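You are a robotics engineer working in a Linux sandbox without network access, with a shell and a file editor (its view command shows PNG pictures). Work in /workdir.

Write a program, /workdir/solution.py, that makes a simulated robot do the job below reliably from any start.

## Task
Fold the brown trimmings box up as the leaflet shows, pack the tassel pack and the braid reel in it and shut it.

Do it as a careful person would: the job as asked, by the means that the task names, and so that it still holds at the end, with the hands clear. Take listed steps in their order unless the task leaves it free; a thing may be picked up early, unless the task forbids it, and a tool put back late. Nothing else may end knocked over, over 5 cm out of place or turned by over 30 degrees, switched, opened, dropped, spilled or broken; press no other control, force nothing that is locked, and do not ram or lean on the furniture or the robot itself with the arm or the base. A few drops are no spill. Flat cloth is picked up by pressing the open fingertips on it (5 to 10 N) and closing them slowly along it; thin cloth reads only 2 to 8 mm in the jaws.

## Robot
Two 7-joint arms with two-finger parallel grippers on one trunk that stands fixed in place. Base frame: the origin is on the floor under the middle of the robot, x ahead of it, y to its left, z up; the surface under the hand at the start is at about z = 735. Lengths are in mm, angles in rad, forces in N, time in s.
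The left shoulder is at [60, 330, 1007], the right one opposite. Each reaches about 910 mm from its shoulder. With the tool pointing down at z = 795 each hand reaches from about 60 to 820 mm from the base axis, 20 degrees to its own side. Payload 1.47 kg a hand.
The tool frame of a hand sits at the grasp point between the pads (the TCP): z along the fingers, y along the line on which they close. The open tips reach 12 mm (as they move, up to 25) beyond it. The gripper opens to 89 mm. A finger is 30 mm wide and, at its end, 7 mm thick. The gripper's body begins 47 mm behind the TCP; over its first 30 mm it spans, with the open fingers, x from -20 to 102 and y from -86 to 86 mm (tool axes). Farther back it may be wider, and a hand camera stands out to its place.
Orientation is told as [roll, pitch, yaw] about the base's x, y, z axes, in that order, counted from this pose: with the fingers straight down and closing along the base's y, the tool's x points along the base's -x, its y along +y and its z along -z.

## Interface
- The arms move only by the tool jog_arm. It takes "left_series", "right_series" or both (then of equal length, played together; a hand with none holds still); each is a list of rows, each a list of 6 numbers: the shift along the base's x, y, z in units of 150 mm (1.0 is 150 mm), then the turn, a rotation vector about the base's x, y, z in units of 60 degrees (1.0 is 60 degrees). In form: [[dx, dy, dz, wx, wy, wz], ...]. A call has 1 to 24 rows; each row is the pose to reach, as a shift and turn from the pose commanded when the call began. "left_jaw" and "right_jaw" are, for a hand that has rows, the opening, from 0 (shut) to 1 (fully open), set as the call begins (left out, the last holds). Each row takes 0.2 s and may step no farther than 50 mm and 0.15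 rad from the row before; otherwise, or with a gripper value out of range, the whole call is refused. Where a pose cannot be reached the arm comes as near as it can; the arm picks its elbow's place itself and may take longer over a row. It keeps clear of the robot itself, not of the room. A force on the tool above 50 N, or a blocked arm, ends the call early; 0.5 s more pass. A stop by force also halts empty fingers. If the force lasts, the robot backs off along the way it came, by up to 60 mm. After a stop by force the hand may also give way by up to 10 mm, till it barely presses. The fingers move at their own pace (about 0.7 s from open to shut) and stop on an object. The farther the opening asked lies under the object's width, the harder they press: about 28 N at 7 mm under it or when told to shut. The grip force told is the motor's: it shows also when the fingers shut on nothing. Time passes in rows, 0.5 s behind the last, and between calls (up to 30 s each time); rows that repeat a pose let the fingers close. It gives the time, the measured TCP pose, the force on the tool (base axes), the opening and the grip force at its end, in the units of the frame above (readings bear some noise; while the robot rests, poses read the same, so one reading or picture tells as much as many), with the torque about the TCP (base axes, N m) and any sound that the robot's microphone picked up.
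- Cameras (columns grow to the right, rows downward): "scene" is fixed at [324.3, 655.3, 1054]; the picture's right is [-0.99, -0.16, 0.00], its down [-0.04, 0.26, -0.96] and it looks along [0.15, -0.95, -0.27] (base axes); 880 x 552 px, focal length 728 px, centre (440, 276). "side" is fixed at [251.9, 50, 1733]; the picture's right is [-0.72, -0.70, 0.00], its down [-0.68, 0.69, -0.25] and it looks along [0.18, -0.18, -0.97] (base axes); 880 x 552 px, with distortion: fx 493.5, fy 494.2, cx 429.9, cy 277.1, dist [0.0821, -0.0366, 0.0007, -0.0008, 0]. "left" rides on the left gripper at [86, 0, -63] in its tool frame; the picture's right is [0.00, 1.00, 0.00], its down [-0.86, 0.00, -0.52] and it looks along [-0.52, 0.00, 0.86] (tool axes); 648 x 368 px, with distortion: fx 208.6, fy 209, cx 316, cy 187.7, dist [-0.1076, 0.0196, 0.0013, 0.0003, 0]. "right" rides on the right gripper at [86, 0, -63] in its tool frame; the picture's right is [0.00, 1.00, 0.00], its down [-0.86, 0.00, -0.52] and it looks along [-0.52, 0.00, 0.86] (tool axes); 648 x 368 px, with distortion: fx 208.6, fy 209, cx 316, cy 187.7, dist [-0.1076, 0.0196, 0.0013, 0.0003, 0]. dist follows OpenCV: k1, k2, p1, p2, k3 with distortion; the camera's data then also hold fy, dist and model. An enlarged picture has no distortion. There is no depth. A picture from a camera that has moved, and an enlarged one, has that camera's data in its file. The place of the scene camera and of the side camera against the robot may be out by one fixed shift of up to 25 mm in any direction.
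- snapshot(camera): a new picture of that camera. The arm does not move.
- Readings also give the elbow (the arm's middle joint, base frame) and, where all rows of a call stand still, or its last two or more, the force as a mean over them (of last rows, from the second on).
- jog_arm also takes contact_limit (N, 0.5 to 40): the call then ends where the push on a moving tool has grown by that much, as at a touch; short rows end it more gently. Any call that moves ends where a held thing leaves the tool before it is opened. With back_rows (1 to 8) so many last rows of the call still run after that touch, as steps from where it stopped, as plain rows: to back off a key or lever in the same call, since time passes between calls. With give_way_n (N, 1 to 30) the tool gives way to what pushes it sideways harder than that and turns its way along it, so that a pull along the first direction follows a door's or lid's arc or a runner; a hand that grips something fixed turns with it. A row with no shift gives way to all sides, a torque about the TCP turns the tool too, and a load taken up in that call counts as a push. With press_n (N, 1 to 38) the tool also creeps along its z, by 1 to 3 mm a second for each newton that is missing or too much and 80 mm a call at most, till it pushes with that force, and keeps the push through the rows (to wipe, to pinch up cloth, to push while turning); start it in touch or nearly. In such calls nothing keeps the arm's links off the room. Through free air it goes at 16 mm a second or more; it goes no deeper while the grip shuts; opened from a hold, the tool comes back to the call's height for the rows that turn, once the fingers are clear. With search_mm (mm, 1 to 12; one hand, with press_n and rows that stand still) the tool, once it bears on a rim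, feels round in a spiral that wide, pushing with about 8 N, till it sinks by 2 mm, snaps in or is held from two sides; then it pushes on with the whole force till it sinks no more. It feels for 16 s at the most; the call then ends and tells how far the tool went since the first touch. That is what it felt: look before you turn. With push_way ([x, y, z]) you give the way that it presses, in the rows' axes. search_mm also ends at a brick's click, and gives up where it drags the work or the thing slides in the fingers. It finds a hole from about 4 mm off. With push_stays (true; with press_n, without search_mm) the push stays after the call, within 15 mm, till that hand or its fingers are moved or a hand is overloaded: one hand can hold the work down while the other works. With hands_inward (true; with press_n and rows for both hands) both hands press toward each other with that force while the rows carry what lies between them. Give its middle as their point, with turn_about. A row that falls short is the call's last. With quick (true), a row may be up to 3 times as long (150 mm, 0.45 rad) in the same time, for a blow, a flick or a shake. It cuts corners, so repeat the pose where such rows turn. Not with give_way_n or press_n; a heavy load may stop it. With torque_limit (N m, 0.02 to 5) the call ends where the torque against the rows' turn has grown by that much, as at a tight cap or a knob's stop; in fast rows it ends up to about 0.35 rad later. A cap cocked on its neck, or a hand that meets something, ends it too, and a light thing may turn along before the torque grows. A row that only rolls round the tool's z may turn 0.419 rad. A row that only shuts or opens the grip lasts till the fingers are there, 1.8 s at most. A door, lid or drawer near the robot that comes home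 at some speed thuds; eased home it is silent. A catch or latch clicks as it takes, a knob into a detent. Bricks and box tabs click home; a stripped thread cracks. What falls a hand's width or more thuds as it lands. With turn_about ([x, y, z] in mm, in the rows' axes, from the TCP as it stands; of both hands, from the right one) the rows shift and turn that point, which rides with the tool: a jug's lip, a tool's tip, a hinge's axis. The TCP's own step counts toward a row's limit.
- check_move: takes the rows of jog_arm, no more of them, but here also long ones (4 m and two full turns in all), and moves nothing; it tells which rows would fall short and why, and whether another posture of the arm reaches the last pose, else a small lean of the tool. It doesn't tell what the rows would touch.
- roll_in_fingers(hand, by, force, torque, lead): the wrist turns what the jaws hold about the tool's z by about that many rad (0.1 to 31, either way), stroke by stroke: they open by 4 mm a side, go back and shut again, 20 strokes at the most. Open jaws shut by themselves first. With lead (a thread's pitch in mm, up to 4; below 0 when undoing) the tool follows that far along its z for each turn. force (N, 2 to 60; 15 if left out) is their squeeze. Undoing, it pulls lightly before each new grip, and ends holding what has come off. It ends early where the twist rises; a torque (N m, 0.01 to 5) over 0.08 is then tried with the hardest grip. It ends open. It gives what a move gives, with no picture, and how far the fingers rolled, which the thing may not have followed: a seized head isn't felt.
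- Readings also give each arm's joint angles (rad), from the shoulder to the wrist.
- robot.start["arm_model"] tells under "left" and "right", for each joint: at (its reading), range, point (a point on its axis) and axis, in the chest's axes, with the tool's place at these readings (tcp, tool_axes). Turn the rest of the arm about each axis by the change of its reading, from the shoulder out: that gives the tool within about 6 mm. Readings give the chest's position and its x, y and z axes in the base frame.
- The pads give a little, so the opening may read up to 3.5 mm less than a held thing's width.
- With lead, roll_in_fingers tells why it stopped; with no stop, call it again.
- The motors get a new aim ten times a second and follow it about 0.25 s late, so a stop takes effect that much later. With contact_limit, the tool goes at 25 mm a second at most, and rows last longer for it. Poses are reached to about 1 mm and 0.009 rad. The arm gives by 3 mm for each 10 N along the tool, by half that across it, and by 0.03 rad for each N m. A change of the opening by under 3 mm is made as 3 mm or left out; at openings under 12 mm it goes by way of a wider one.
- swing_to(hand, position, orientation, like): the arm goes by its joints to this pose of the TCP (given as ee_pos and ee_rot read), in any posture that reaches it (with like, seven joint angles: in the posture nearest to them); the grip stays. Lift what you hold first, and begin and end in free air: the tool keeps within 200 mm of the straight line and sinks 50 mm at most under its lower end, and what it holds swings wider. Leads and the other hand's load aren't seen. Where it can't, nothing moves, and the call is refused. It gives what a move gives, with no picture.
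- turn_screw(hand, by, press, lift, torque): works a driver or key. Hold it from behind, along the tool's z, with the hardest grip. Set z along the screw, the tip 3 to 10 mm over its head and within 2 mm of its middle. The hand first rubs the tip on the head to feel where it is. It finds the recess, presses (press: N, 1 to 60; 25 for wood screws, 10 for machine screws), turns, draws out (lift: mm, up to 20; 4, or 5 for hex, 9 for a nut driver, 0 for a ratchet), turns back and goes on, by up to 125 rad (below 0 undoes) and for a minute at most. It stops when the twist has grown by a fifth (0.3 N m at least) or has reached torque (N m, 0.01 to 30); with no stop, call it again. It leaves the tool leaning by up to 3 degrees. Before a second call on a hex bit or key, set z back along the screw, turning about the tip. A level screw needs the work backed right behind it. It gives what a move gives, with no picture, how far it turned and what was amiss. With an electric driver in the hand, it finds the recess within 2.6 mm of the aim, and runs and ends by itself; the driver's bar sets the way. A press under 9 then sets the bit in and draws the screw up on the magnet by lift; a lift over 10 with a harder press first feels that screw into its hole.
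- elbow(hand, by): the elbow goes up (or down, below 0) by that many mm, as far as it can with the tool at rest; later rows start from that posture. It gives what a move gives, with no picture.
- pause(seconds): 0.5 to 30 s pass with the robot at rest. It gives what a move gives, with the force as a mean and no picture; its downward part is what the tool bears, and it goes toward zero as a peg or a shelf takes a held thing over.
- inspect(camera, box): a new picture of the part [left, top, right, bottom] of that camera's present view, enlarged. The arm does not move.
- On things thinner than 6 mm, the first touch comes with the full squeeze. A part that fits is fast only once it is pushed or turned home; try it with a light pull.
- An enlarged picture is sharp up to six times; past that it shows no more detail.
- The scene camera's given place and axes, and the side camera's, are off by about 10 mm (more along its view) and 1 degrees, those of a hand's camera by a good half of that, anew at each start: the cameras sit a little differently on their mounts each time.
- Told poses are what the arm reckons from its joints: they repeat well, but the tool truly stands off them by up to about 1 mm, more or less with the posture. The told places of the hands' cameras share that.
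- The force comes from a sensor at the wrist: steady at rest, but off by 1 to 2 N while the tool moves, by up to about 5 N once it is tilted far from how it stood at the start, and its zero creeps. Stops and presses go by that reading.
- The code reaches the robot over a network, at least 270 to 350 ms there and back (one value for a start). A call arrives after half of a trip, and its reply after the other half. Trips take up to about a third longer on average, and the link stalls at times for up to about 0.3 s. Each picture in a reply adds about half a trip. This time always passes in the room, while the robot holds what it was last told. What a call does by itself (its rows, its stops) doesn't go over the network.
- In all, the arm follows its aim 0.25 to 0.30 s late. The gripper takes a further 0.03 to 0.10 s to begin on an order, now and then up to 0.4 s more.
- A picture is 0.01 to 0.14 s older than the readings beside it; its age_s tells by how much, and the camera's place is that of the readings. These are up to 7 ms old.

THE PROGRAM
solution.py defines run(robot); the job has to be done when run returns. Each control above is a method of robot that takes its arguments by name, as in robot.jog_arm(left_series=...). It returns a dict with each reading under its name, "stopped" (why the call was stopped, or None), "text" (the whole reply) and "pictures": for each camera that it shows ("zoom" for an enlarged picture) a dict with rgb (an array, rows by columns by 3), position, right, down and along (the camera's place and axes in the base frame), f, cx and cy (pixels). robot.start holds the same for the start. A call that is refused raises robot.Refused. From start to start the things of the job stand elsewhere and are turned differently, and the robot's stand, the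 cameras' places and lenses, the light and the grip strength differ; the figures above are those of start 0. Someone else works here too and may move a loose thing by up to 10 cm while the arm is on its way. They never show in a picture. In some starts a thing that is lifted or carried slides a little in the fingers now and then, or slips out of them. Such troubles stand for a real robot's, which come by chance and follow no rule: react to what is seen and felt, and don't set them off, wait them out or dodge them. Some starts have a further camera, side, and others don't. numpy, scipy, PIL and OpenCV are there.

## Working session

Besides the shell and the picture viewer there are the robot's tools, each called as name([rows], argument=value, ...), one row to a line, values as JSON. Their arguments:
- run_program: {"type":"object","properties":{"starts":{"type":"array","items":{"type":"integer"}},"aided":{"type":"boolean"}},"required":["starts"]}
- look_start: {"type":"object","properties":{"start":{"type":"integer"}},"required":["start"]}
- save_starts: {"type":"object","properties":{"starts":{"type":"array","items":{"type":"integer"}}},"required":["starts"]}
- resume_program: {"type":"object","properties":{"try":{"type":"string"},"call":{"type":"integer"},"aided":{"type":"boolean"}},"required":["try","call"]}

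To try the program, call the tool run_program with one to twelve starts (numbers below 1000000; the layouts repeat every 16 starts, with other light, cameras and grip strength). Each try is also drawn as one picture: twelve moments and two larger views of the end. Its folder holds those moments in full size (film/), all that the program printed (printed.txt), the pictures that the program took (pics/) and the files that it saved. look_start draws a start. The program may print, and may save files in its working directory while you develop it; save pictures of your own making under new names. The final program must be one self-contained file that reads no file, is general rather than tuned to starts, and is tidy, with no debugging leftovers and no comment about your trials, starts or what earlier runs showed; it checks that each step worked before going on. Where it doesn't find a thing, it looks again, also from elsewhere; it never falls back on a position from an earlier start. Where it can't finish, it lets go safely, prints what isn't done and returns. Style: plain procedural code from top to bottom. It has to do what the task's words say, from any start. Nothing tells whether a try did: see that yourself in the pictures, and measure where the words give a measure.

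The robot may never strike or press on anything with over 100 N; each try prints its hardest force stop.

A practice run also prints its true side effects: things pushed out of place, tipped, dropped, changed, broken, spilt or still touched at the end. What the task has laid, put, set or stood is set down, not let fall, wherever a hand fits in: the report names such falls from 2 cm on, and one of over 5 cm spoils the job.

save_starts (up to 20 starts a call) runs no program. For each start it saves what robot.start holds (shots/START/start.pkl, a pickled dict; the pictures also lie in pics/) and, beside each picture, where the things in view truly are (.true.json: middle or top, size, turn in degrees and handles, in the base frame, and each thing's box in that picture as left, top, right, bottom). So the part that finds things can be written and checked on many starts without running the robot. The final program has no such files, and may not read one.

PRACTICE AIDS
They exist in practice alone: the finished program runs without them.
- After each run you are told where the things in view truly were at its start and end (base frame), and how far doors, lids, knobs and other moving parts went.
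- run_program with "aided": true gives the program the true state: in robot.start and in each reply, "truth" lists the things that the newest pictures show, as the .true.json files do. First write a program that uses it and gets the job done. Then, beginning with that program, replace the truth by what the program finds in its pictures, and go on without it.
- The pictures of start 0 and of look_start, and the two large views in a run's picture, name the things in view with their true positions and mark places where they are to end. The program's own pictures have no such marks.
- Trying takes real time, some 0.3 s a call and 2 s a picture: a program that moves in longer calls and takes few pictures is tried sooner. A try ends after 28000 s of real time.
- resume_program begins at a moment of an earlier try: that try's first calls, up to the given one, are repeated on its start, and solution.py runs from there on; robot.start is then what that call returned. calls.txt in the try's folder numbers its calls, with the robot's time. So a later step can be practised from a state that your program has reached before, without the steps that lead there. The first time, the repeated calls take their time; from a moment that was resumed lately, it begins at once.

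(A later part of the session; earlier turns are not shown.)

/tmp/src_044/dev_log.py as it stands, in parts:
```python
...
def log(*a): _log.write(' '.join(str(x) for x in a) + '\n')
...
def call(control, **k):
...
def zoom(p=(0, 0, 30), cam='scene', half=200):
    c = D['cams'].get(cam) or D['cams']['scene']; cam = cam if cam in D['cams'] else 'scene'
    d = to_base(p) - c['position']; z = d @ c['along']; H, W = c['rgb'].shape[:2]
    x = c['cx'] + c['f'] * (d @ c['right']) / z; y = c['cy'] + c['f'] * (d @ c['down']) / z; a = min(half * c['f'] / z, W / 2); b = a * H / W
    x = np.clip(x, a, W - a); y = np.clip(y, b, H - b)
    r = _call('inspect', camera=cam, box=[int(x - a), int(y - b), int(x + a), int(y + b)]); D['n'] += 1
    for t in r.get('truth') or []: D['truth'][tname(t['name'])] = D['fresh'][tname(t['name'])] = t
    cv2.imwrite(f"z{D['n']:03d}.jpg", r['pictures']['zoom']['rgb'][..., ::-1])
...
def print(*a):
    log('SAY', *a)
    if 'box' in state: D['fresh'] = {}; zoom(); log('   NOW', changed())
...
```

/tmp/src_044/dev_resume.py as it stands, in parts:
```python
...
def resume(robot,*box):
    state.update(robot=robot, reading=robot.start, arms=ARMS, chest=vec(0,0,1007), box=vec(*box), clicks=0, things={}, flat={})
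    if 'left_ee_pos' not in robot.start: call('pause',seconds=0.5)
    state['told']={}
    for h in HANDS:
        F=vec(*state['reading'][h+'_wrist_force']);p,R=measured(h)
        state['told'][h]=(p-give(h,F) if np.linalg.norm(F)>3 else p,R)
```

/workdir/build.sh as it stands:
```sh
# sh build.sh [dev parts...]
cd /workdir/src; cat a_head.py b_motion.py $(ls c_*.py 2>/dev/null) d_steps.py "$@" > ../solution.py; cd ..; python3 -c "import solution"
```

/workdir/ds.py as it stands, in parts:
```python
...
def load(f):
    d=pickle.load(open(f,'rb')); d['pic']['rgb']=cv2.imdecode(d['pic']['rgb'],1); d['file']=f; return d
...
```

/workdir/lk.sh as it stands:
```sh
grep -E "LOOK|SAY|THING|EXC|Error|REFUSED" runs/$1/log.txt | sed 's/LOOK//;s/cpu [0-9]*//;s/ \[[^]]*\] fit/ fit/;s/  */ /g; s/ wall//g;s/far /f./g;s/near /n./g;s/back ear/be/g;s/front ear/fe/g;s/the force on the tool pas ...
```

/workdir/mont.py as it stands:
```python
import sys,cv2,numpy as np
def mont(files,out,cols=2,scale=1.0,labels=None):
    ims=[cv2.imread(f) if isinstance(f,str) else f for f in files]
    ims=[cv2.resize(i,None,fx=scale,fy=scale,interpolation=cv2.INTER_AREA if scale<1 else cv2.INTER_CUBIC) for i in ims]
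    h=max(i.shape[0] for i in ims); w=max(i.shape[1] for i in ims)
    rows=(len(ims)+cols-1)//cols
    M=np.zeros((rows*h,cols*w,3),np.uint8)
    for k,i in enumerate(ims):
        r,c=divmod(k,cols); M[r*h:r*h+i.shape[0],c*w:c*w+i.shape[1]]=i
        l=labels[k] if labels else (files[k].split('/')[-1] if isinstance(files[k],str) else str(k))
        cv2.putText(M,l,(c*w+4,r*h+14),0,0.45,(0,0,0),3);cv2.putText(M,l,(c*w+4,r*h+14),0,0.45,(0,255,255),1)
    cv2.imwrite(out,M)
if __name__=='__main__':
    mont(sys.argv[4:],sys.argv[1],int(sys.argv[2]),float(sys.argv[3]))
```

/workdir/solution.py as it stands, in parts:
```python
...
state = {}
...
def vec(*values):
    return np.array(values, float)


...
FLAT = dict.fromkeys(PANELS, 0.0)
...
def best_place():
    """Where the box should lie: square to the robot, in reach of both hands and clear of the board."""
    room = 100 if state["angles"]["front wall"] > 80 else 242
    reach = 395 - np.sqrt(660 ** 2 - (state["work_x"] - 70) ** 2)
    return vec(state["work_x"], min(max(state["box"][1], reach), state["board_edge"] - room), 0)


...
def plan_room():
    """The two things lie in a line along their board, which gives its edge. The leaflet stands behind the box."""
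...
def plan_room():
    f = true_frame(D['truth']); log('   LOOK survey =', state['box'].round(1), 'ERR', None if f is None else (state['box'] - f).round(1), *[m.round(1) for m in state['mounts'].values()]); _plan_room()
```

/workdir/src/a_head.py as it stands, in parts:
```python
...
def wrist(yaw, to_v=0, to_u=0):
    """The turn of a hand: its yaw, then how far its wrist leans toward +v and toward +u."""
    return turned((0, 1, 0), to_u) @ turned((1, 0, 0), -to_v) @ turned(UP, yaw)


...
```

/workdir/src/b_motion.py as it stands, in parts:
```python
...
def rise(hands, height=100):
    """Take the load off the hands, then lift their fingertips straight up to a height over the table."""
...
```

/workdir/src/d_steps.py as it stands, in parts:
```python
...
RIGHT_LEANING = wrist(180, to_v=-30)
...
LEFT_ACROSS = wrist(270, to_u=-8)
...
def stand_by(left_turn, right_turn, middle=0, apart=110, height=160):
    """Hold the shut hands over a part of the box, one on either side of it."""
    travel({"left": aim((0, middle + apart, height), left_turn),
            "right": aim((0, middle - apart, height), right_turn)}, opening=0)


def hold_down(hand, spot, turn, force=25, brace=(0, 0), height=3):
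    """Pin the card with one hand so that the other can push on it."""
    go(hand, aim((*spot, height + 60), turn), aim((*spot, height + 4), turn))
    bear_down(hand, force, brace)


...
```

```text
truly, at the start (base frame, mm): brown trimmings box middle [410.0, -179.0, 736.0], turned -146.0 degrees; tassel pack middle [372.0, 194.0, 752.0], turned 124.0 degrees; brown trimmings box inside top [411.0, -181.0, 738.0], turned -146.0 degrees; braid reel middle [456.0, 238.0, 752.0], turned 108.0 degrees; trimmings board middle [412.0, 215.0, 739.0], turned 118.0 degrees; brown trimmings box left front ear middle [451.0, -28.0, 736.0], turned to -0.0 degrees (shut 90.0, open 0.0); brown trimmings box back wall middle [469.0, -266.0, 736.0], turned to -0.0 degrees (shut 90.0, open 0.0); brown trimmings box left side middle [509.0, -112.0, 736.0], turned to -0.0 degrees (shut 90.0, open 0.0); brown trimmings box front wall middle [352.0, -93.0, 736.0], turned to -0.0 degrees (shut 90.0, open 0.0); brown trimmings box right side middle [312.0, -246.0, 736.0], turned to -0.0 degrees (shut 90.0, open 0.0); brown trimmings box left back ear middle [567.0, -197.0, 736.0], turned to 0.0 degrees (shut 90.0, open 0.0); brown trimmings box wall top middle [334.0, -68.0, 736.0], turned to -0.0 degrees (shut 90.0, open 0.0); brown trimmings box inner wall middle [317.0, -43.0, 736.0], turned to -0.0 degrees (shut 90.0, open 0.0); brown trimmings box right back ear middle [370.0, -331.0, 736.0], turned to 0.0 degrees (shut 90.0, open 0.0); brown trimmings box right front ear middle [254.0, -162.0, 736.0], turned to -0.0 degrees (shut 90.0, open 0.0); brown trimmings box lid middle [525.0, -347.0, 736.0], turned to 0.0 degrees (shut 90.0, open 0.0)
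truly, at the end (base frame, mm): brown trimmings box middle [433.0, -145.0, 736.0], turned -179.0 degrees; tassel pack middle [410.0, -184.0, 746.0], turned -179.0 degrees; brown trimmings box inside top [433.0, -147.0, 738.0], turned -179.0 degrees; braid reel middle [459.0, -122.0, 746.0], turned -161.0 degrees; brown trimmings box wall top middle [431.0, -71.0, 792.0], turned to 84.7 degrees (shut 90.0, open 0.0); brown trimmings box right front ear middle [369.0, -73.0, 764.0], turned to 89.6 degrees (shut 90.0, open 0.0); brown trimmings box front wall middle [431.0, -68.0, 764.0], turned to 89.5 degrees (shut 90.0, open 0.0); brown trimmings box inner wall middle [431.0, -75.0, 765.0], turned to 94.6 degrees (shut 90.0, open 0.0); brown trimmings box lid flap middle [431.0, -80.0, 765.0], turned to 86.1 degrees (shut 90.0, open 0.0); brown trimmings box right lid wing middle [346.0, -151.0, 769.0], turned to 89.7 degrees (shut 90.0, open 0.0); brown trimmings box lid middle [433.0, -152.0, 790.0], turned to 93.7 degrees (shut 90.0, open 0.0); brown trimmings box right side middle [341.0, -147.0, 764.0], turned to 89.5 degrees (shut 90.0, open 0.0); brown trimmings box back wall middle [434.0, -222.0, 764.0], turned to 87.8 degrees (shut 90.0, open 0.0); brown trimmings box left front ear middle [493.0, -70.0, 764.0], turned to 89.6 degrees (shut 90.0, open 0.0); brown trimmings box left lid wing middle [520.0, -147.0, 769.0], turned to 90.5 degrees (shut 90.0, open 0.0); brown trimmings box left side middle [524.0, -143.0, 764.0], turned to 89.5 degrees (shut 90.0, open 0.0)
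truly, parts that move: brown trimmings box left front ear turns from 90 (shut) to 0 (open) degrees: -0 at the start, -34.1 to 145.3 on the way, 89.6 at the end; brown trimmings box back wall turns from 90 (shut) to 0 (open) degrees: -0 at the start, -0.1 to 90.4 on the way, 87.8 at the end; brown trimmings box left side turns from 90 (shut) to 0 (open) degrees: -0 at the start, -0 to 148.4 on the way, 89.5 at the end; brown trimmings box front wall turns from 90 (shut) to 0 (open) degrees: -0 at the start, -0 to 90.5 on the way, 89.5 at the end; brown trimmings box right side turns from 90 (shut) to 0 (open) degrees: -0 at the start, -0 to 148.1 on the way, 89.5 at the end; brown trimmings box left back ear turns from 90 (shut) to 0 (open) degrees: 0 at the start, -34.1 to 136.3 on the way, 89.5 at the end; brown trimmings box wall top turns from 90 (shut) to 0 (open) degrees: -0 at the start, -0 to 96.1 on the way, 84.7 at the end; brown trimmings box inner wall turns from 90 (shut) to 0 (open) degrees: -0 at the start, -0 to 109.2 on the way, 94.6 at the end

start 120: the program ran to its end; ended at 785 s after 349 calls; force stops 0; side effects: none; picture: runs/045_start120/film.png
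truly, at the start (base frame, mm): brown trimmings box middle [360.0, -148.0, 736.0], turned 176.0 degrees; tassel pack middle [472.0, 211.0, 752.0], turned -116.0 degrees; brown trimmings box inside top [360.0, -150.0, 738.0], turned 176.0 degrees; braid reel middle [391.0, 262.0, 752.0], turned -132.0 degrees; trimmings board middle [434.0, 235.0, 739.0], turned -122.0 degrees; brown trimmings box left side middle [479.0, -157.0, 736.0], turned to -0.0 degrees (shut 90.0, open 0.0); brown trimmings box left back ear middle [472.0, -259.0, 736.0], turned to 0.0 degrees (shut 90.0, open 0.0); brown trimmings box back wall middle [353.0, -252.0, 736.0], turned to -0.0 degrees (shut 90.0, open 0.0); brown trimmings box left lid wing middle [454.0, -362.0, 736.0], turned to 0.0 degrees (shut 90.0, open 0.0); brown trimmings box lid middle [346.0, -351.0, 736.0], turned to 0.0 degrees (shut 90.0, open 0.0); brown trimmings box left front ear middle [486.0, -54.0, 736.0], turned to -0.0 degrees (shut 90.0, open 0.0); brown trimmings box front wall middle [368.0, -44.0, 736.0], turned to -0.0 degrees (shut 90.0, open 0.0); brown trimmings box right side middle [242.0, -140.0, 736.0], turned to -0.0 degrees (shut 90.0, open 0.0); brown trimmings box right back ear middle [235.0, -242.0, 736.0], turned to 0.0 degrees (shut 90.0, open 0.0); brown trimmings box wall top middle [370.0, -13.0, 736.0], turned to -0.0 degrees (shut 90.0, open 0.0); brown trimmings box inner wall middle [372.0, 17.0, 736.0], turned to -0.0 degrees (shut 90.0, open 0.0)
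truly, at the end (base frame, mm): brown trimmings box middle [400.0, -140.0, 736.0], turned -180.0 degrees; tassel pack middle [375.0, -177.0, 746.0], turned -180.0 degrees; brown trimmings box inside top [400.0, -141.0, 738.0], turned -180.0 degrees; braid reel middle [427.0, -123.0, 746.0], turned -44.0 degrees; brown trimmings box wall top middle [400.0, -66.0, 792.0], turned to 86.1 degrees (shut 90.0, open 0.0); brown trimmings box right front ear middle [337.0, -67.0, 764.0], turned to 89.6 degrees (shut 90.0, open 0.0); brown trimmings box right lid wing middle [314.0, -145.0, 769.0], turned to 91.0 degrees (shut 90.0, open 0.0); brown trimmings box front wall middle [400.0, -63.0, 764.0], turned to 89.5 degrees (shut 90.0, open 0.0); brown trimmings box inner wall middle [400.0, -70.0, 765.0], turned to 93.1 degrees (shut 90.0, open 0.0); brown trimmings box lid middle [400.0, -147.0, 790.0], turned to 93.7 degrees (shut 90.0, open 0.0); brown trimmings box lid flap middle [400.0, -74.0, 765.0], turned to 86.1 degrees (shut 90.0, open 0.0); brown trimmings box right side middle [309.0, -140.0, 764.0], turned to 89.5 degrees (shut 90.0, open 0.0); brown trimmings box back wall middle [401.0, -217.0, 764.0], turned to 87.8 degrees (shut 90.0, open 0.0); brown trimmings box right back ear middle [339.0, -214.0, 764.0], turned to 89.5 degrees (shut 90.0, open 0.0); brown trimmings box left back ear middle [463.0, -213.0, 764.0], turned to 89.5 degrees (shut 90.0, open 0.0); brown trimmings box left front ear middle [462.0, -66.0, 764.0], turned to 89.6 degrees (shut 90.0, open 0.0)
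truly, parts that move: brown trimmings box left side turns from 90 (shut) to 0 (open) degrees: -0 at the start, -0 to 148 on the way, 89 at the end; brown trimmings box left back ear turns from 90 (shut) to 0 (open) degrees: 0 at the start, -32.5 to 136.2 on the way, 89.5 at the end; brown trimmings box back wall turns from 90 (shut) to 0 (open) degrees: -0 at the start, -0.1 to 90.4 on the way, 87.8 at the end; brown trimmings box left lid wing turns from 90 (shut) to 0 (open) degrees: 0 at the start, 0 to 155 on the way, 90.2 at the end; brown trimmings box lid turns from 90 (shut) to 0 (open) degrees: 0 at the start, -0.3 to 93.7 on the way, 93.7 at the end; brown trimmings box left front ear turns from 90 (shut) to 0 (open) degrees: -0 at the start, -32.5 to 144.2 on the way, 89.6 at the end; brown trimmings box front wall turns from 90 (shut) to 0 (open) degrees: -0 at the start, -0 to 90.7 on the way, 89.5 at the end; brown trimmings box right side turns from 90 (shut) to 0 (open) degrees: -0 at the start, -0 to 147.7 on the way, 89.5 at the end

start 121: the program ran to its end; ended at 751 s after 315 calls; force stops 0; side effects: none; picture: runs/045_start121/film.png
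truly, at the start (base frame, mm): brown trimmings box middle [430.0, -73.0, 736.0], turned 166.0 degrees; tassel pack middle [522.0, 256.0, 752.0], turned -104.0 degrees; brown trimmings box inside top [429.0, -75.0, 738.0], turned 166.0 degrees; braid reel middle [432.0, 288.0, 752.0], turned -120.0 degrees; brown trimmings box back wall middle [404.0, -174.0, 736.0], turned to -0.0 degrees (shut 90.0, open 0.0); brown trimmings box right side middle [314.0, -44.0, 736.0], turned to -0.0 degrees (shut 90.0, open 0.0); trimmings board middle [479.0, 271.0, 739.0], turned -110.0 degrees; brown trimmings box right back ear middle [289.0, -144.0, 736.0], turned to 0.0 degrees (shut 90.0, open 0.0); brown trimmings box front wall middle [455.0, 28.0, 736.0], turned to -0.0 degrees (shut 90.0, open 0.0); brown trimmings box right front ear middle [339.0, 55.0, 736.0], turned to -0.0 degrees (shut 90.0, open 0.0); brown trimmings box left side middle [545.0, -102.0, 736.0], turned to -0.0 degrees (shut 90.0, open 0.0); brown trimmings box lid middle [381.0, -270.0, 736.0], turned to -0.0 degrees (shut 90.0, open 0.0); brown trimmings box left back ear middle [520.0, -201.0, 736.0], turned to 0.0 degrees (shut 90.0, open 0.0); brown trimmings box right lid wing middle [275.0, -248.0, 736.0], turned to 0.0 degrees (shut 90.0, open 0.0); brown trimmings box wall top middle [462.0, 58.0, 736.0], turned to -0.0 degrees (shut 90.0, open 0.0); brown trimmings box inner wall middle [469.0, 88.0, 736.0], turned to -0.0 degrees (shut 90.0, open 0.0)
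truly, at the end (base frame, mm): brown trimmings box middle [448.0, -67.0, 736.0], turned -180.0 degrees; tassel pack middle [423.0, -105.0, 746.0], turned -180.0 degrees; brown trimmings box inside top [448.0, -69.0, 738.0], turned -180.0 degrees; braid reel middle [475.0, -47.0, 746.0], turned -29.0 degrees; brown trimmings box wall top middle [448.0, 6.0, 792.0], turned to 84.9 degrees (shut 90.0, open 0.0); brown trimmings box right front ear middle [385.0, 6.0, 764.0], turned to 89.6 degrees (shut 90.0, open 0.0); brown trimmings box front wall middle [448.0, 9.0, 764.0], turned to 89.5 degrees (shut 90.0, open 0.0); brown trimmings box inner wall middle [448.0, 2.0, 765.0], turned to 94.3 degrees (shut 90.0, open 0.0); brown trimmings box right lid wing middle [361.0, -72.0, 768.0], turned to 91.6 degrees (shut 90.0, open 0.0); brown trimmings box lid middle [448.0, -74.0, 789.0], turned to 94.3 degrees (shut 90.0, open 0.0); brown trimmings box lid flap middle [448.0, -2.0, 763.0], turned to 85.5 degrees (shut 90.0, open 0.0); brown trimmings box right side middle [356.0, -67.0, 764.0], turned to 89.6 degrees (shut 90.0, open 0.0); brown trimmings box back wall middle [448.0, -145.0, 764.0], turned to 87.8 degrees (shut 90.0, open 0.0); brown trimmings box right back ear middle [385.0, -141.0, 764.0], turned to 89.5 degrees (shut 90.0, open 0.0); brown trimmings box left front ear middle [510.0, 6.0, 764.0], turned to 89.6 degrees (shut 90.0, open 0.0); brown trimmings box left lid wing middle [534.0, -72.0, 768.0], turned to 91.3 degrees (shut 90.0, open 0.0)
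truly, parts that move: brown trimmings box back wall turns from 90 (shut) to 0 (open) degrees: -0 at the start, -0.2 to 90.4 on the way, 87.8 at the end; brown trimmings box right side turns from 90 (shut) to 0 (open) degrees: -0 at the start, -0 to 147.4 on the way, 89.6 at the end; brown trimmings box right back ear turns from 90 (shut) to 0 (open) degrees: 0 at the start, -29.9 to 134.1 on the way, 89.5 at the end; brown trimmings box front wall turns from 90 (shut) to 0 (open) degrees: -0 at the start, -0 to 90.5 on the way, 89.5 at the end; brown trimmings box right front ear turns from 90 (shut) to 0 (open) degrees: -0 at the start, -30 to 143.4 on the way, 89.6 at the end; brown trimmings box left side turns from 90 (shut) to 0 (open) degrees: -0 at the start, -0 to 151.9 on the way, 88.9 at the end; brown trimmings box lid turns from 90 (shut) to 0 (open) degrees: -0 at the start, -0.4 to 94.3 on the way, 94.3 at the end; brown trimmings box left back ear turns from 90 (shut) to 0 (open) degrees: 0 at the start, -48.1 to 136.9 on the way, 89.5 at the end

start 122: the program ran to its end; ended at 759 s after 319 calls; force stops 0; side effects: none; picture: runs/045_start122/film.png
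truly, at the start (base frame, mm): brown trimmings box middle [417.0, -112.0, 736.0], turned -172.0 degrees; tassel pack middle [462.0, 311.0, 752.0], turned 28.0 degrees; brown trimmings box inside top [417.0, -113.0, 738.0], turned -172.0 degrees; braid reel middle [497.0, 223.0, 752.0], turned 12.0 degrees; brown trimmings box back wall middle [432.0, -215.0, 736.0], turned to -0.0 degrees (shut 90.0, open 0.0); trimmings board middle [479.0, 269.0, 739.0], turned 22.0 degrees; brown trimmings box inner wall middle [393.0, 52.0, 736.0], turned to -0.0 degrees (shut 90.0, open 0.0); brown trimmings box left back ear middle [549.0, -196.0, 736.0], turned to 0.0 degrees (shut 90.0, open 0.0); brown trimmings box right back ear middle [314.0, -230.0, 736.0], turned to 0.0 degrees (shut 90.0, open 0.0); brown trimmings box lid middle [446.0, -313.0, 736.0], turned to 0.0 degrees (shut 90.0, open 0.0); brown trimmings box left side middle [535.0, -95.0, 736.0], turned to -0.0 degrees (shut 90.0, open 0.0); brown trimmings box right side middle [299.0, -129.0, 736.0], turned to -0.0 degrees (shut 90.0, open 0.0); brown trimmings box wall top middle [398.0, 22.0, 736.0], turned to -0.0 degrees (shut 90.0, open 0.0); brown trimmings box front wall middle [402.0, -9.0, 736.0], turned to -0.0 degrees (shut 90.0, open 0.0); brown trimmings box left lid wing middle [553.0, -301.0, 736.0], turned to 0.0 degrees (shut 90.0, open 0.0); brown trimmings box right lid wing middle [339.0, -332.0, 736.0], turned to 0.0 degrees (shut 90.0, open 0.0)
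truly, at the end (base frame, mm): brown trimmings box middle [440.0, -105.0, 736.0], turned -179.0 degrees; brown trimmings box inside top [440.0, -107.0, 738.0], turned -179.0 degrees; brown trimmings box wall top middle [439.0, -32.0, 792.0], turned to 85.0 degrees (shut 90.0, open 0.0); brown trimmings box right front ear middle [377.0, -33.0, 764.0], turned to 89.6 degrees (shut 90.0, open 0.0); brown trimmings box front wall middle [439.0, -29.0, 764.0], turned to 89.5 degrees (shut 90.0, open 0.0); brown trimmings box inner wall middle [439.0, -36.0, 765.0], turned to 94.2 degrees (shut 90.0, open 0.0); brown trimmings box right lid wing middle [354.0, -111.0, 768.0], turned to 91.2 degrees (shut 90.0, open 0.0); brown trimmings box lid flap middle [439.0, -40.0, 765.0], turned to 86.0 degrees (shut 90.0, open 0.0); brown trimmings box lid middle [440.0, -113.0, 790.0], turned to 93.8 degrees (shut 90.0, open 0.0); brown trimmings box right side middle [349.0, -107.0, 764.0], turned to 89.6 degrees (shut 90.0, open 0.0); brown trimmings box back wall middle [441.0, -183.0, 764.0], turned to 87.8 degrees (shut 90.0, open 0.0); brown trimmings box right back ear middle [379.0, -180.0, 764.0], turned to 89.5 degrees (shut 90.0, open 0.0); brown trimmings box left front ear middle [502.0, -31.0, 764.0], turned to 89.6 degrees (shut 90.0, open 0.0); brown trimmings box left back ear middle [504.0, -178.0, 764.0], turned to 89.5 degrees (shut 90.0, open 0.0); brown trimmings box left lid wing middle [527.0, -108.0, 768.0], turned to 91.1 degrees (shut 90.0, open 0.0); brown trimmings box left side middle [532.0, -104.0, 764.0], turned to 89.6 degrees (shut 90.0, open 0.0)
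truly, parts that move: brown trimmings box back wall turns from 90 (shut) to 0 (open) degrees: -0 at the start, -0.1 to 90.4 on the way, 87.8 at the end; brown trimmings box inner wall turns from 90 (shut) to 0 (open) degrees: -0 at the start, -0 to 109.2 on the way, 94.2 at the end; brown trimmings box left back ear turns from 90 (shut) to 0 (open) degrees: 0 at the start, -40.8 to 137.9 on the way, 89.5 at the end; brown trimmings box right back ear turns from 90 (shut) to 0 (open) degrees: 0 at the start, -38.1 to 135.2 on the way, 89.5 at the end; brown trimmings box lid turns from 90 (shut) to 0 (open) degrees: 0 at the start, -0.3 to 93.8 on the way, 93.8 at the end; brown trimmings box left side turns from 90 (shut) to 0 (open) degrees: -0 at the start, -0 to 150 on the way, 89.6 at the end; brown trimmings box right side turns from 90 (shut) to 0 (open) degrees: -0 at the start, -0 to 149.3 on the way, 89.6 at the end; brown trimmings box wall top turns from 90 (shut) to 0 (open) degrees: -0 at the start, -0 to 96.6 on the way, 85 at the end

start 124: the program ran to its end; ended at 744 s after 312 calls; force stops 0; side effects: none; picture: runs/045_start124/film.png
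truly, at the start (base frame, mm): brown trimmings box middle [491.0, -186.0, 736.0], turned 179.0 degrees; tassel pack middle [487.0, 220.0, 752.0], turned 155.0 degrees; brown trimmings box inside top [491.0, -187.0, 738.0], turned 179.0 degrees; braid reel middle [536.0, 301.0, 752.0], turned 139.0 degrees; brown trimmings box right side middle [372.0, -183.0, 736.0], turned to -0.0 degrees (shut 90.0, open 0.0); trimmings board middle [510.0, 259.0, 739.0], turned 149.0 degrees; brown trimmings box right front ear middle [375.0, -80.0, 736.0], turned to -0.0 degrees (shut 90.0, open 0.0); brown trimmings box front wall middle [494.0, -81.0, 736.0], turned to -0.0 degrees (shut 90.0, open 0.0); brown trimmings box right back ear middle [370.0, -285.0, 736.0], turned to 0.0 degrees (shut 90.0, open 0.0); brown trimmings box wall top middle [494.0, -50.0, 736.0], turned to -0.0 degrees (shut 90.0, open 0.0); brown trimmings box back wall middle [488.0, -290.0, 736.0], turned to -0.0 degrees (shut 90.0, open 0.0); brown trimmings box inner wall middle [495.0, -20.0, 736.0], turned to -0.0 degrees (shut 90.0, open 0.0); brown trimmings box left side middle [610.0, -189.0, 736.0], turned to -0.0 degrees (shut 90.0, open 0.0); brown trimmings box left front ear middle [613.0, -86.0, 736.0], turned to -0.0 degrees (shut 90.0, open 0.0); brown trimmings box left back ear middle [607.0, -291.0, 736.0], turned to 0.0 degrees (shut 90.0, open 0.0); brown trimmings box lid middle [486.0, -389.0, 736.0], turned to 0.0 degrees (shut 90.0, open 0.0)
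truly, at the end (base frame, mm): brown trimmings box middle [488.0, -106.0, 736.0], turned -179.0 degrees; tassel pack middle [464.0, -144.0, 746.0], turned 180.0 degrees; brown trimmings box inside top [488.0, -108.0, 738.0], turned -179.0 degrees; braid reel middle [513.0, -84.0, 746.0], turned -131.0 degrees; brown trimmings box wall top middle [487.0, -32.0, 792.0], turned to 85.9 degrees (shut 90.0, open 0.0); brown trimmings box right front ear middle [424.0, -33.0, 764.0], turned to 89.6 degrees (shut 90.0, open 0.0); brown trimmings box front wall middle [487.0, -29.0, 764.0], turned to 89.5 degrees (shut 90.0, open 0.0); brown trimmings box inner wall middle [487.0, -36.0, 765.0], turned to 93.4 degrees (shut 90.0, open 0.0); brown trimmings box right lid wing middle [402.0, -112.0, 768.0], turned to 92.6 degrees (shut 90.0, open 0.0); brown trimmings box lid middle [488.0, -113.0, 789.0], turned to 94.1 degrees (shut 90.0, open 0.0); brown trimmings box lid flap middle [487.0, -41.0, 764.0], turned to 85.7 degrees (shut 90.0, open 0.0); brown trimmings box right side middle [396.0, -107.0, 764.0], turned to 89.6 degrees (shut 90.0, open 0.0); brown trimmings box back wall middle [489.0, -184.0, 764.0], turned to 87.8 degrees (shut 90.0, open 0.0); brown trimmings box right back ear middle [426.0, -180.0, 764.0], turned to 89.5 degrees (shut 90.0, open 0.0); brown trimmings box left front ear middle [549.0, -32.0, 764.0], turned to 89.6 degrees (shut 90.0, open 0.0); brown trimmings box left back ear middle [551.0, -179.0, 764.0], turned to 89.6 degrees (shut 90.0, open 0.0)
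truly, parts that move: brown trimmings box right side turns from 90 (shut) to 0 (open) degrees: -0 at the start, -0 to 148.6 on the way, 89.6 at the end; brown trimmings box right front ear turns from 90 (shut) to 0 (open) degrees: -0 at the start, -35.1 to 143.8 on the way, 89.6 at the end; brown trimmings box front wall turns from 90 (shut) to 0 (open) degrees: -0 at the start, -0 to 90.6 on the way, 89.5 at the end; brown trimmings box right back ear turns from 90 (shut) to 0 (open) degrees: 0 at the start, -35.1 to 138.5 on the way, 89.5 at the end; brown trimmings box wall top turns from 90 (shut) to 0 (open) degrees: -0 at the start, -0 to 96.7 on the way, 85.9 at the end; brown trimmings box back wall turns from 90 (shut) to 0 (open) degrees: -0 at the start, -0.1 to 90.4 on the way, 87.8 at the end; brown trimmings box inner wall turns from 90 (shut) to 0 (open) degrees: -0 at the start, -0 to 109 on the way, 93.4 at the end; brown trimmings box left side turns from 90 (shut) to 0 (open) degrees: -0 at the start, -0 to 148.5 on the way, 88.8 at the end
```

```bash
cd /workdir; grep SAY runs/045*/log.txt | grep -v "folded, packed" | cut -c6-200; sh lk.sh 045_start122 100 | tail -11; sh lk.sh 045_start126 100 | tr '\n' '|'; echo; sh lk.sh 045_start120 100 | tr '\n' '|'; python3 - <<'E'
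import glob,cv2
from mont import mont
R=sorted(glob.glob('runs/045_*'))
ims=[cv2.resize(cv2.imread(sorted(glob.glob(r+'/z*.jpg'))[-1])[70:480,80:800],(260,148),interpolation=cv2.INTER_AREA) for r in R]
ims+=[cv2.resize(cv2.imread(sorted(glob.glob(r+'/pics/*left.png'))[-2])[0:220,130:516],(260,148),interpolation=cv2.INTER_AREA) for r in R]
mont(ims,'v/a.png',cols=5,labels=[r[-3:] for r in R]*2)
E
```

```text
045_start120/log.txt:SAY braid reel: a move was stopped: stopped in row 17 (left hand): the held thing left the tool; the commanded pose is now the measured one
 248 fit 233 back=36 lid=6 flap=49
 THING ('pack', [463, 310, 29], True) ('reel', [497, 220, 0], True)
 THING ('pack', [463, 311, 28], True) ('reel', [496, 217, 0], True)
 268 fit 228 back=36
 THING ('pack', [420, -146, 1], True)
 THING ('reel', [496, 223, 0], True)
 THING ('reel', [494, 223, 0], True)
 291 fit 230 back=36
 THING ('pack', [420, -145, 1], True) ('reel', [469, -85, 0], True)
 317 fit 222 back=88 lid=94 flap=86
SAY The box is folded, packed and shut.
 THING ('pack', [515, 131, -14], True) ('reel', [482, 41, 0], True)| survey = [ 532.3 -237.7 0.8] ERR None [-2.3 -0.8 3.8 0.1 -0. -0.3] [ 5.9 -1.2 0.6 0.2 -0.2 -0. ]| 37 fit 291 f.side=89 f.fe=-18 f.be=-18| 50 fit 267 | 72 fit 239 n.side=87 n.fe=-14 n.be=-14| 85 fit 236 f.be=77 f.side=87| 98 fit 255 n.be=79 n.side=84| 111 fit 238 n.be=80 n.side=84| 124 fit 248 n.be=79 n.side=83| 137 fit 247 n.be=79 n.side=82| 152 fit 242 f.fe=85 f.side=91| 167 fit 237 n.fe=84 n.side=87| 207 fit 226 front=90 top=84 inner=94| 221 fit 267 | 243 fit 243 n.wing=92| 265 fit 215 f.wing=96| 286 fit 241 flap=58| 301 fit 238 back=36 lid=7 flap=51| THING ('pack', [514, 131, -14], True) ('reel', [479, 40, 0], True)| THING ('pack', [511, 99, -18], True) ('reel', [476, 38, 0], True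)| THING ('pack', [513, 100, -18], True) ('reel', [479, 41, 0], True)| THING ('pack', [512, 100, -18], True) ('reel', [477, 40, 0], True)| THING ('pack', [513, 101, -18], True) ('reel', [481, 42, 0], True)| THING ('pack', [512, 101, -18], True) ('reel', [478, 41, 0], True)| 336 fit 252 back=35| THING ('reel', [543, -110, 0], True)| THING ('pack', [513, 100, -18], True)| THING ('pack', [512, 100, -18], True)| 356 fit 272 back=34| THING ('pack', [496, -171, 0], True) ('reel', [543, -112, 0], True)| 382 fit 205 back=88 lid=94 flap=86|SAY The box is folded, packed and shut.|
 THING ('pack', [473, 210, 63], True) ('reel', [391, 265, 0], True)| survey = [ 360.8 -147.1 -4.2] ERR None [1.6 6. 8.2 0.1 0.2 0. ] [ 6.9 -2.1 2.4 0.1 0.1 -0. ]| 37 fit 304 f.side=87 f.fe=-13 f.be=-14| 52 fit 311 | 74 fit 286 n.side=88 n.fe=-12 n.be=-13| 88 fit 326 f.be=79 f.side=85| 102 fit 342 n.be=83 n.side=85| 118 fit 321 f.fe=85 f.side=89| 134 fit 310 n.fe=84 n.side=88| 174 fit 322 front=90 top=85 inner=94| 195 fit 293 n.wing=94| 216 fit 290 f.wing=93| 237 fit 309 flap=56| 252 fit 323 back=37 lid=5 flap=50| THING ('pack', [473, 211, 63], True) ('reel', [390, 262, 0], True)| THING ('pack', [472, 211, 63], True) ('reel', [388, 263, 0], True)| 273 fit 311 back=37| THING ('pack', [379, -179, 1], True)| THING ('reel', [391, 263, 0], True)| THING ('reel', [389, 263, 0], True)|SAY braid reel: a move was stopped: stopped in row 17 (left hand): the held thing left the tool; the| 295 fit 329 back=37| THING| THING ('reel', [414, 50, 0], True)| THING ('reel', [416, 47, 0], True)| THING ('reel', [417, 47, 0], True)| 321 fit 321 back=38| THING ('pack', [380, -178, 1], True) ('reel', [428, -126, 0], True)| 347 fit 253 back=87 lid=94 flap=68|SAY The box is folded, packed and shut.|
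```

View /workdir/v/a.png

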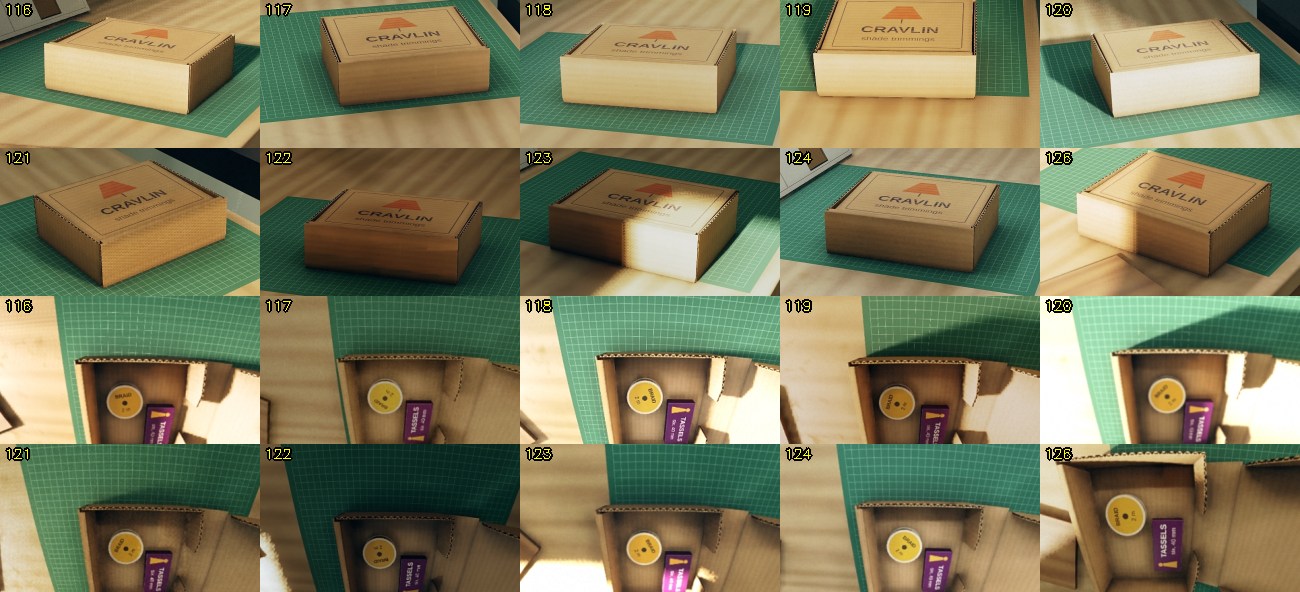

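```bash
cd /workdir && tail -16 runs/045_start124/log.txt | cut -c1-130; python3 - <<'E'
import re,glob,numpy as np
best=[]
for f in glob.glob('runs/045*/log.txt'):
    for l in open(f):
        for m in re.finditer(r'F\[(-?\d+),(-?\d+),(-?\d+)\]',l): best.append((round(float(np.linalg.norm([int(x) for x in m.groups()]))),l.split()[2]))
d={}
for F,w in best: d[w]=max(d.get(w,0),F)
print(sorted(d.items(),key=lambda x:-x[1])[:8])
E
grep -c LIM runs/045*/log.txt | tr '\n' ' '; tail -3 runs/045_start124/calls.txt; grep LOOK runs/045_start124/log.txt | tail -1
```

```text
[298] 701s attempt/shut_lid: R[0.4,-93.2,9.0] F[0,-1,0] 
[299] 704s attempt/shut_lid: L[1.4,73.9,79.7] F[1,4,3] R[0.2,-93.8,9.1] F[0,-4,1] 
[300] 706s attempt/shut_lid: L[1.1,77.8,59.4] F[1,4,2] R[0.2,-93.7,9.2] F[0,-4,1] 
[301] 711s attempt/shut_lid pause: L[0.8,77.6,59.2] F[1,4,2] R[0.3,-94.0,9.2] F[0,-4,1] 
[302] 714s attempt/shut_lid: L[0.5,40.0,115.1] F[1,-1,1] 
[303] 716s attempt/shut_lid: L[0.6,40.0,57.5] F[1,-1,2] 
[304] 724s attempt/shut_lid pause: 
[305] 725s attempt/shut_lid: R[0.1,-111.2,10.1] F[0,0,1] 
[306] 728s shut_lid/rise: L[0.3,39.3,150.0] F[0,-1,0] R[-0.0,-110.7,150.0] F[0,0,1] 
[307] 729s look/travel: L[-91.6,97.2,221.2] F[1,-1,1] R[-10.2,-181.9,237.0] F[0,0,0] 
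[308] 733s travel/swing swing_to: L[-84.8,89.8,224.7] F[1,0,1] 
[309] 736s travel/swing swing_to: R[-10.0,-169.3,239.8] F[1,1,1] 
   LOOK 310 [ 488.  -105.5    0.4] fit 229 cpu 6 back wall=88 lid=95 flap=86
SAY The box is folded, packed and shut.
   NOW 
real seconds 1438
[('push_tabs_home/press:', 32), ('press_top/bear_down:', 32), ('fold_front/push_tabs_home:', 31), ('push_tabs_home/press_top:', 31), ('hold_down/bear_down:', 30), ('fold_front/roll_over:', 30), ('press_top/rise:', 30), ('fold_crosswise/fold_panel:', 28)]
runs/045_start116/log.txt:5 runs/045_start117/log.txt:10 runs/045_start118/log.txt:10 runs/045_start119/log.txt:0 runs/045_start120/log.txt:7 runs/045_start121/log.txt:4 runs/045_start122/log.txt:5 runs/045_start123/log.txt:1 runs/045_start124/log.txt:0 runs/045_start126/log.txt:0 310 736.2 s snapshot
311 736.7 s snapshot
312 743.5 s inspect
   LOOK 310 [ 488.  -105.5    0.4] fit 229 cpu 6 back wall=88 lid=95 flap=86
```

```bash
cd /workdir && cp src/dev_x.py src/dev_x_items.py && cat > src/dev_x.py <<'E'
def tell(tag):
    D['fresh'] = {}; zoom((0, 0, 30), half=150)
    log('SAY', tag, {k: D['truth'][k]['now'] for k in ('back wall', 'lid', 'flap', 'front wall', 'wall top', 'inner wall') if k in D['fresh']})
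def run(robot):
    resume(robot, 488, -105.5, 0.4); D['cams'] = robot.snapshot(camera='scene')['pictures']
    try:
        tell('end')
        for i in range(2): call('pause', seconds=30); tell('waited')
        stand_by(LEFT_ACROSS, RIGHT_LEANING, -40, 130, 200)
        for u, f in ((0, 15), (0, 30)):
            hold_down('left', (u, 75), wrist(180), force=f, height=60) if False else hold_down('left', (u, 85), wrist(270), force=f, height=60)
            call('pause', seconds=4); tell(f'pressing {f}'); rise(['left'], 130); tell('released')
        call('pause', seconds=30); tell('waited')
    except Exception: log('EXC', traceback.format_exc()[-500:])
E
sh build.sh dev_log.py dev_shadow.py dev_resume.py dev_x.py; grep -h LIM runs/045*/log.txt | sed -E 's/^\[[0-9]+\] [0-9]+s ([^:]*):.*([LR])\[[^]]*\] F\[[^]]*\]( w[0-9.]+)? LIM (q[0-9])=.*/\1 \2 \4/' | sort | uniq -c | sort -rn | head
```

```text
     23 attempt/shut_lid L q1
      5 attempt/shut_lid pause L q1
      3 attempt/fold_ear R q4
      2 travel/swing swing_to L q7
      2 stand_by/travel L q7
      1 shut_lid/rise L q1
      1 look/travel R q7
      1 hold_down/bear_down L q7
      1 fold_side/fold_crosswise R q7
      1 fold_panel/rise R q7
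```

resume_program(try="045_start124", call=312, aided=true)

```text
start 124: the program ran to its end; ended at 867 s after 22 calls; force stops 0; side effects: none; picture: runs/046_start124/film.png
truly, at the start (base frame, mm): brown trimmings box middle [491.0, -186.0, 736.0], turned 179.0 degrees; tassel pack middle [487.0, 220.0, 752.0], turned 155.0 degrees; brown trimmings box inside top [491.0, -187.0, 738.0], turned 179.0 degrees; braid reel middle [536.0, 301.0, 752.0], turned 139.0 degrees; brown trimmings box right side middle [372.0, -183.0, 736.0], turned to -0.0 degrees (shut 90.0, open 0.0); trimmings board middle [510.0, 259.0, 739.0], turned 149.0 degrees; brown trimmings box right front ear middle [375.0, -80.0, 736.0], turned to -0.0 degrees (shut 90.0, open 0.0); brown trimmings box front wall middle [494.0, -81.0, 736.0], turned to -0.0 degrees (shut 90.0, open 0.0); brown trimmings box right back ear middle [370.0, -285.0, 736.0], turned to 0.0 degrees (shut 90.0, open 0.0); brown trimmings box wall top middle [494.0, -50.0, 736.0], turned to -0.0 degrees (shut 90.0, open 0.0); brown trimmings box back wall middle [488.0, -290.0, 736.0], turned to -0.0 degrees (shut 90.0, open 0.0); brown trimmings box inner wall middle [495.0, -20.0, 736.0], turned to -0.0 degrees (shut 90.0, open 0.0); brown trimmings box left side middle [610.0, -189.0, 736.0], turned to -0.0 degrees (shut 90.0, open 0.0); brown trimmings box left front ear middle [613.0, -86.0, 736.0], turned to -0.0 degrees (shut 90.0, open 0.0); brown trimmings box left back ear middle [607.0, -291.0, 736.0], turned to 0.0 degrees (shut 90.0, open 0.0); brown trimmings box lid middle [486.0, -389.0, 736.0], turned to 0.0 degrees (shut 90.0, open 0.0)
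truly, at the end (base frame, mm): brown trimmings box middle [488.0, -106.0, 736.0], turned -179.0 degrees; tassel pack middle [464.0, -144.0, 746.0], turned -180.0 degrees; brown trimmings box inside top [488.0, -108.0, 738.0], turned -179.0 degrees; braid reel middle [513.0, -84.0, 746.0], turned -131.0 degrees; brown trimmings box wall top middle [487.0, -32.0, 792.0], turned to 87.9 degrees (shut 90.0, open 0.0); brown trimmings box front wall middle [486.0, -29.0, 764.0], turned to 89.5 degrees (shut 90.0, open 0.0); brown trimmings box inner wall middle [487.0, -36.0, 765.0], turned to 92.5 degrees (shut 90.0, open 0.0); brown trimmings box lid flap middle [487.0, -40.0, 763.0], turned to 84.2 degrees (shut 90.0, open 0.0); brown trimmings box lid middle [488.0, -113.0, 789.0], turned to 94.2 degrees (shut 90.0, open 0.0); brown trimmings box right front ear middle [424.0, -33.0, 764.0], turned to 89.6 degrees (shut 90.0, open 0.0); brown trimmings box left front ear middle [549.0, -32.0, 764.0], turned to 89.6 degrees (shut 90.0, open 0.0); brown trimmings box right lid wing middle [402.0, -112.0, 768.0], turned to 92.6 degrees (shut 90.0, open 0.0); brown trimmings box left lid wing middle [574.0, -109.0, 768.0], turned to 91.7 degrees (shut 90.0, open 0.0); brown trimmings box right side middle [396.0, -107.0, 764.0], turned to 89.6 degrees (shut 90.0, open 0.0); brown trimmings box left side middle [579.0, -105.0, 764.0], turned to 89.6 degrees (shut 90.0, open 0.0); brown trimmings box back wall middle [489.0, -184.0, 764.0], turned to 87.8 degrees (shut 90.0, open 0.0)
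truly, parts that move: brown trimmings box right side turns from 90 (shut) to 0 (open) degrees: -0 at the start, -0 to 148.6 on the way, 89.6 at the end; brown trimmings box right front ear turns from 90 (shut) to 0 (open) degrees: -0 at the start, -35.1 to 143.8 on the way, 89.6 at the end; brown trimmings box front wall turns from 90 (shut) to 0 (open) degrees: -0 at the start, -0 to 90.6 on the way, 89.5 at the end; brown trimmings box right back ear turns from 90 (shut) to 0 (open) degrees: 0 at the start, -35.1 to 138.5 on the way, 89.5 at the end; brown trimmings box wall top turns from 90 (shut) to 0 (open) degrees: -0 at the start, -0 to 96.7 on the way, 87.9 at the end; brown trimmings box back wall turns from 90 (shut) to 0 (open) degrees: -0 at the start, -0.1 to 90.4 on the way, 87.8 at the end; brown trimmings box inner wall turns from 90 (shut) to 0 (open) degrees: -0 at the start, -0 to 109 on the way, 92.5 at the end; brown trimmings box left side turns from 90 (shut) to 0 (open) degrees: -0 at the start, -0 to 148.5 on the way, 89.6 at the end
```

```bash
cd /workdir && grep -E "SAY|EXC|Error" runs/046_start124/log.txt | cut -c1-170
```

```text
SAY end {'back wall': 87.8, 'lid': 94.1, 'flap': 85.7, 'front wall': 89.5, 'wall top': 85.9, 'inner wall': 93.4}
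SAY waited {'back wall': 87.8, 'lid': 94.1, 'flap': 85.7, 'front wall': 89.5, 'wall top': 85.9, 'inner wall': 93.4}
SAY waited {'back wall': 87.8, 'lid': 94.1, 'flap': 85.7, 'front wall': 89.5, 'wall top': 85.9, 'inner wall': 93.4}
SAY pressing 15 {'back wall': 87.8, 'lid': 94.1, 'flap': 85.7, 'front wall': 89.5, 'wall top': 85.9, 'inner wall': 93.4}
SAY released {'back wall': 87.8, 'lid': 94.1, 'flap': 85.7, 'front wall': 89.5, 'wall top': 85.9, 'inner wall': 93.4}
SAY pressing 30 {'back wall': 87.8, 'lid': 94.3, 'flap': 84.2, 'front wall': 90.4, 'wall top': 87.9, 'inner wall': 92.6}
SAY released {'back wall': 87.8, 'lid': 94.2, 'flap': 84.2, 'front wall': 89.5, 'wall top': 87.9, 'inner wall': 92.5}
SAY waited {'back wall': 87.8, 'lid': 94.2, 'flap': 84.2, 'front wall': 89.5, 'wall top': 87.9, 'inner wall': 92.5}
```

```bash
cd /workdir && head -c 1800 k2.py; echo; grep -h "shut_lid" runs/045_start117/log.txt | cut -c1-140; python3 - <<'E'
import pickle,numpy as np
g=pickle.load(open('geo.pkl','rb')); np.set_printoptions(suppress=True,precision=0)
print(str(g)[:900])
E
```

```text
from solution import *
from builtins import print
exec(open('src/dev_resume.py').readline())
state.update(arms=ARMS,chest=vec(0,0,1007))
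state['box']=vec(514,-270,0)
for p,l,m in (((120,45,35),20,0),((120,55,35),35,0),((120,65,38),35,-12),((118,65,100),35,-12),((118,65,130),35,-12),((131,108,8),20,0),((131,108,100),20,0),((139,101,100),20,0),((131,108,100),30,0)):
    q=posture('left',aim(p,wrist(180,to_v=l,to_u=m)));print(p,l,None if q is None else np.degrees(q).round())

[303] 715s attempt/shut_lid: L[-80.3,80.0,124.3] F[0,1,0] R[-20.0,-300.6,159.9] F[0,0,1] 
[304] 717s shut_lid/hold_down: L[-80.0,79.4,65.5] F[1,0,0] 
[306] 724s attempt/shut_lid: L[-79.8,80.9,59.5] F[0,1,20] LIM q7=169 R[-20.7,-5.2,109.6] F[0,-1,2] 
[307] 725s shut_lid/rise: L[-79.9,83.2,67.8] F[0,1,-1] 
[308] 729s attempt/shut_lid: L[-0.2,76.5,134.6] F[0,1,0] 
[309] 732s attempt/shut_lid: L[-0.2,79.0,117.4] F[-1,1,1] 
[310] 734s attempt/shut_lid: R[-0.2,-93.5,9.4] F[0,-1,1] 
[311] 737s attempt/shut_lid: L[1.2,72.8,81.2] F[1,4,1] LIM q1=174 R[-0.2,-93.8,9.4] F[0,-4,1] 
[312] 739s attempt/shut_lid: L[0.7,77.0,59.8] F[0,5,1] LIM q1=176 R[-0.3,-93.9,9.5] F[0,-4,1] 
[313] 744s attempt/shut_lid pause: L[0.8,76.9,59.3] F[0,4,0] LIM q1=176 R[-0.2,-94.0,9.5] F[0,-4,1] 
[314] 747s attempt/shut_lid: L[-0.1,40.2,116.4] F[0,0,0] LIM q1=175 
[315] 749s attempt/shut_lid: L[0.0,40.1,58.3] F[0,0,1] LIM q1=175 
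[316] 758s attempt/shut_lid pause: 
[317] 759s attempt/shut_lid: R[0.3,-113.2,10.4] F[0,0,1] 
[318] 761s shut_lid/rise: L[-0.1,40.7,151.1] F[0,0,-1] R[0.1,-113.1,149.9] F[0,0,1] 
(array([[ 483., -312.,    0.],
       [ 443., -253.,   -0.],
       [ 489., -171.,    0.],
       [ 395., -239.,    0.],
       [ 386., -117.,    0.],
       [ 334., -139.,    0.],
       [ 410., -180.,    1.],
       [ 474., -208.,    0.],
       [ 360., -148.,   -0.],
       [ 429.,  -73.,   -0.],
       [ 416., -112.,    0.],
       [ 376., -191.,   -0.],
       [ 491., -186.,   -0.],
       [ 352., -225.,   -0.],
       [ 532., -237.,    0.],
       [ 337., -110.,    0.]]), {'back wall.centre': [0.0, -104.15], 'back wall.pivot': [0.0, -76.64], 'base.centre': [0.0, -0.0], 'front wall.centre': [0.0, 104.41], 'front wall.pivot': [0.0, 76.74], 'inner wall.centre': [0.0, 165.59], 'inner wall.handle': [0.0, 184.77], 'inner wall.pivot': [0.0, 138.39], 'inside.top': [0.0, -1.54], 'left back ear.centre': [118.9, -102.55], 'left back ear.handle': [111.33, -125.17], 'left back ear.pivot': [119.
```

```bash
cd /workdir && sh build.sh && python3 - <<'E'
import re,glob,numpy as np
exec(open('solution.py').read())
L={}
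for f in sorted(glob.glob('runs/04[015]*/log.txt')):
    n=int(f.split('start')[1].split('/')[0])%16; t=open(f).read()
    m=re.search(r"THING \('pack', \[([^\]]*)\].*?\('reel', \[([^\]]*)\]",t); b=re.search(r"survey = \[([^\]]*)\]",t)
    state['things']={'a':vec(*eval(m[1])),'b':vec(*eval(m[2]))}; state['box']=vec(*map(float,b[1].split())); plan_room(); b0=state['box']
    state['angles']=dict(FLAT); p1=best_place(); state['box']=p1; state['angles']['front wall']=90; p2=best_place()
    L[n]=(b0,state['board'],state['board_edge'],p1,p2)
for n,(b0,bd,e,p1,p2) in sorted(L.items(),key=lambda x:x[1][0][0]):
    print(n,'box',b0.round().astype(int),'board',bd[:2].round().astype(int),'d',(bd-b0)[:2].round().astype(int),'edge',round(e),'work',p1[:2].round().astype(int),round(p2[1]),'r',round(np.hypot(*b0[:2])))
E
```

```text
Traceback (most recent call last):
  File "<stdin>", line 7, in <module>
TypeError: 'NoneType' object is not subscriptable
```

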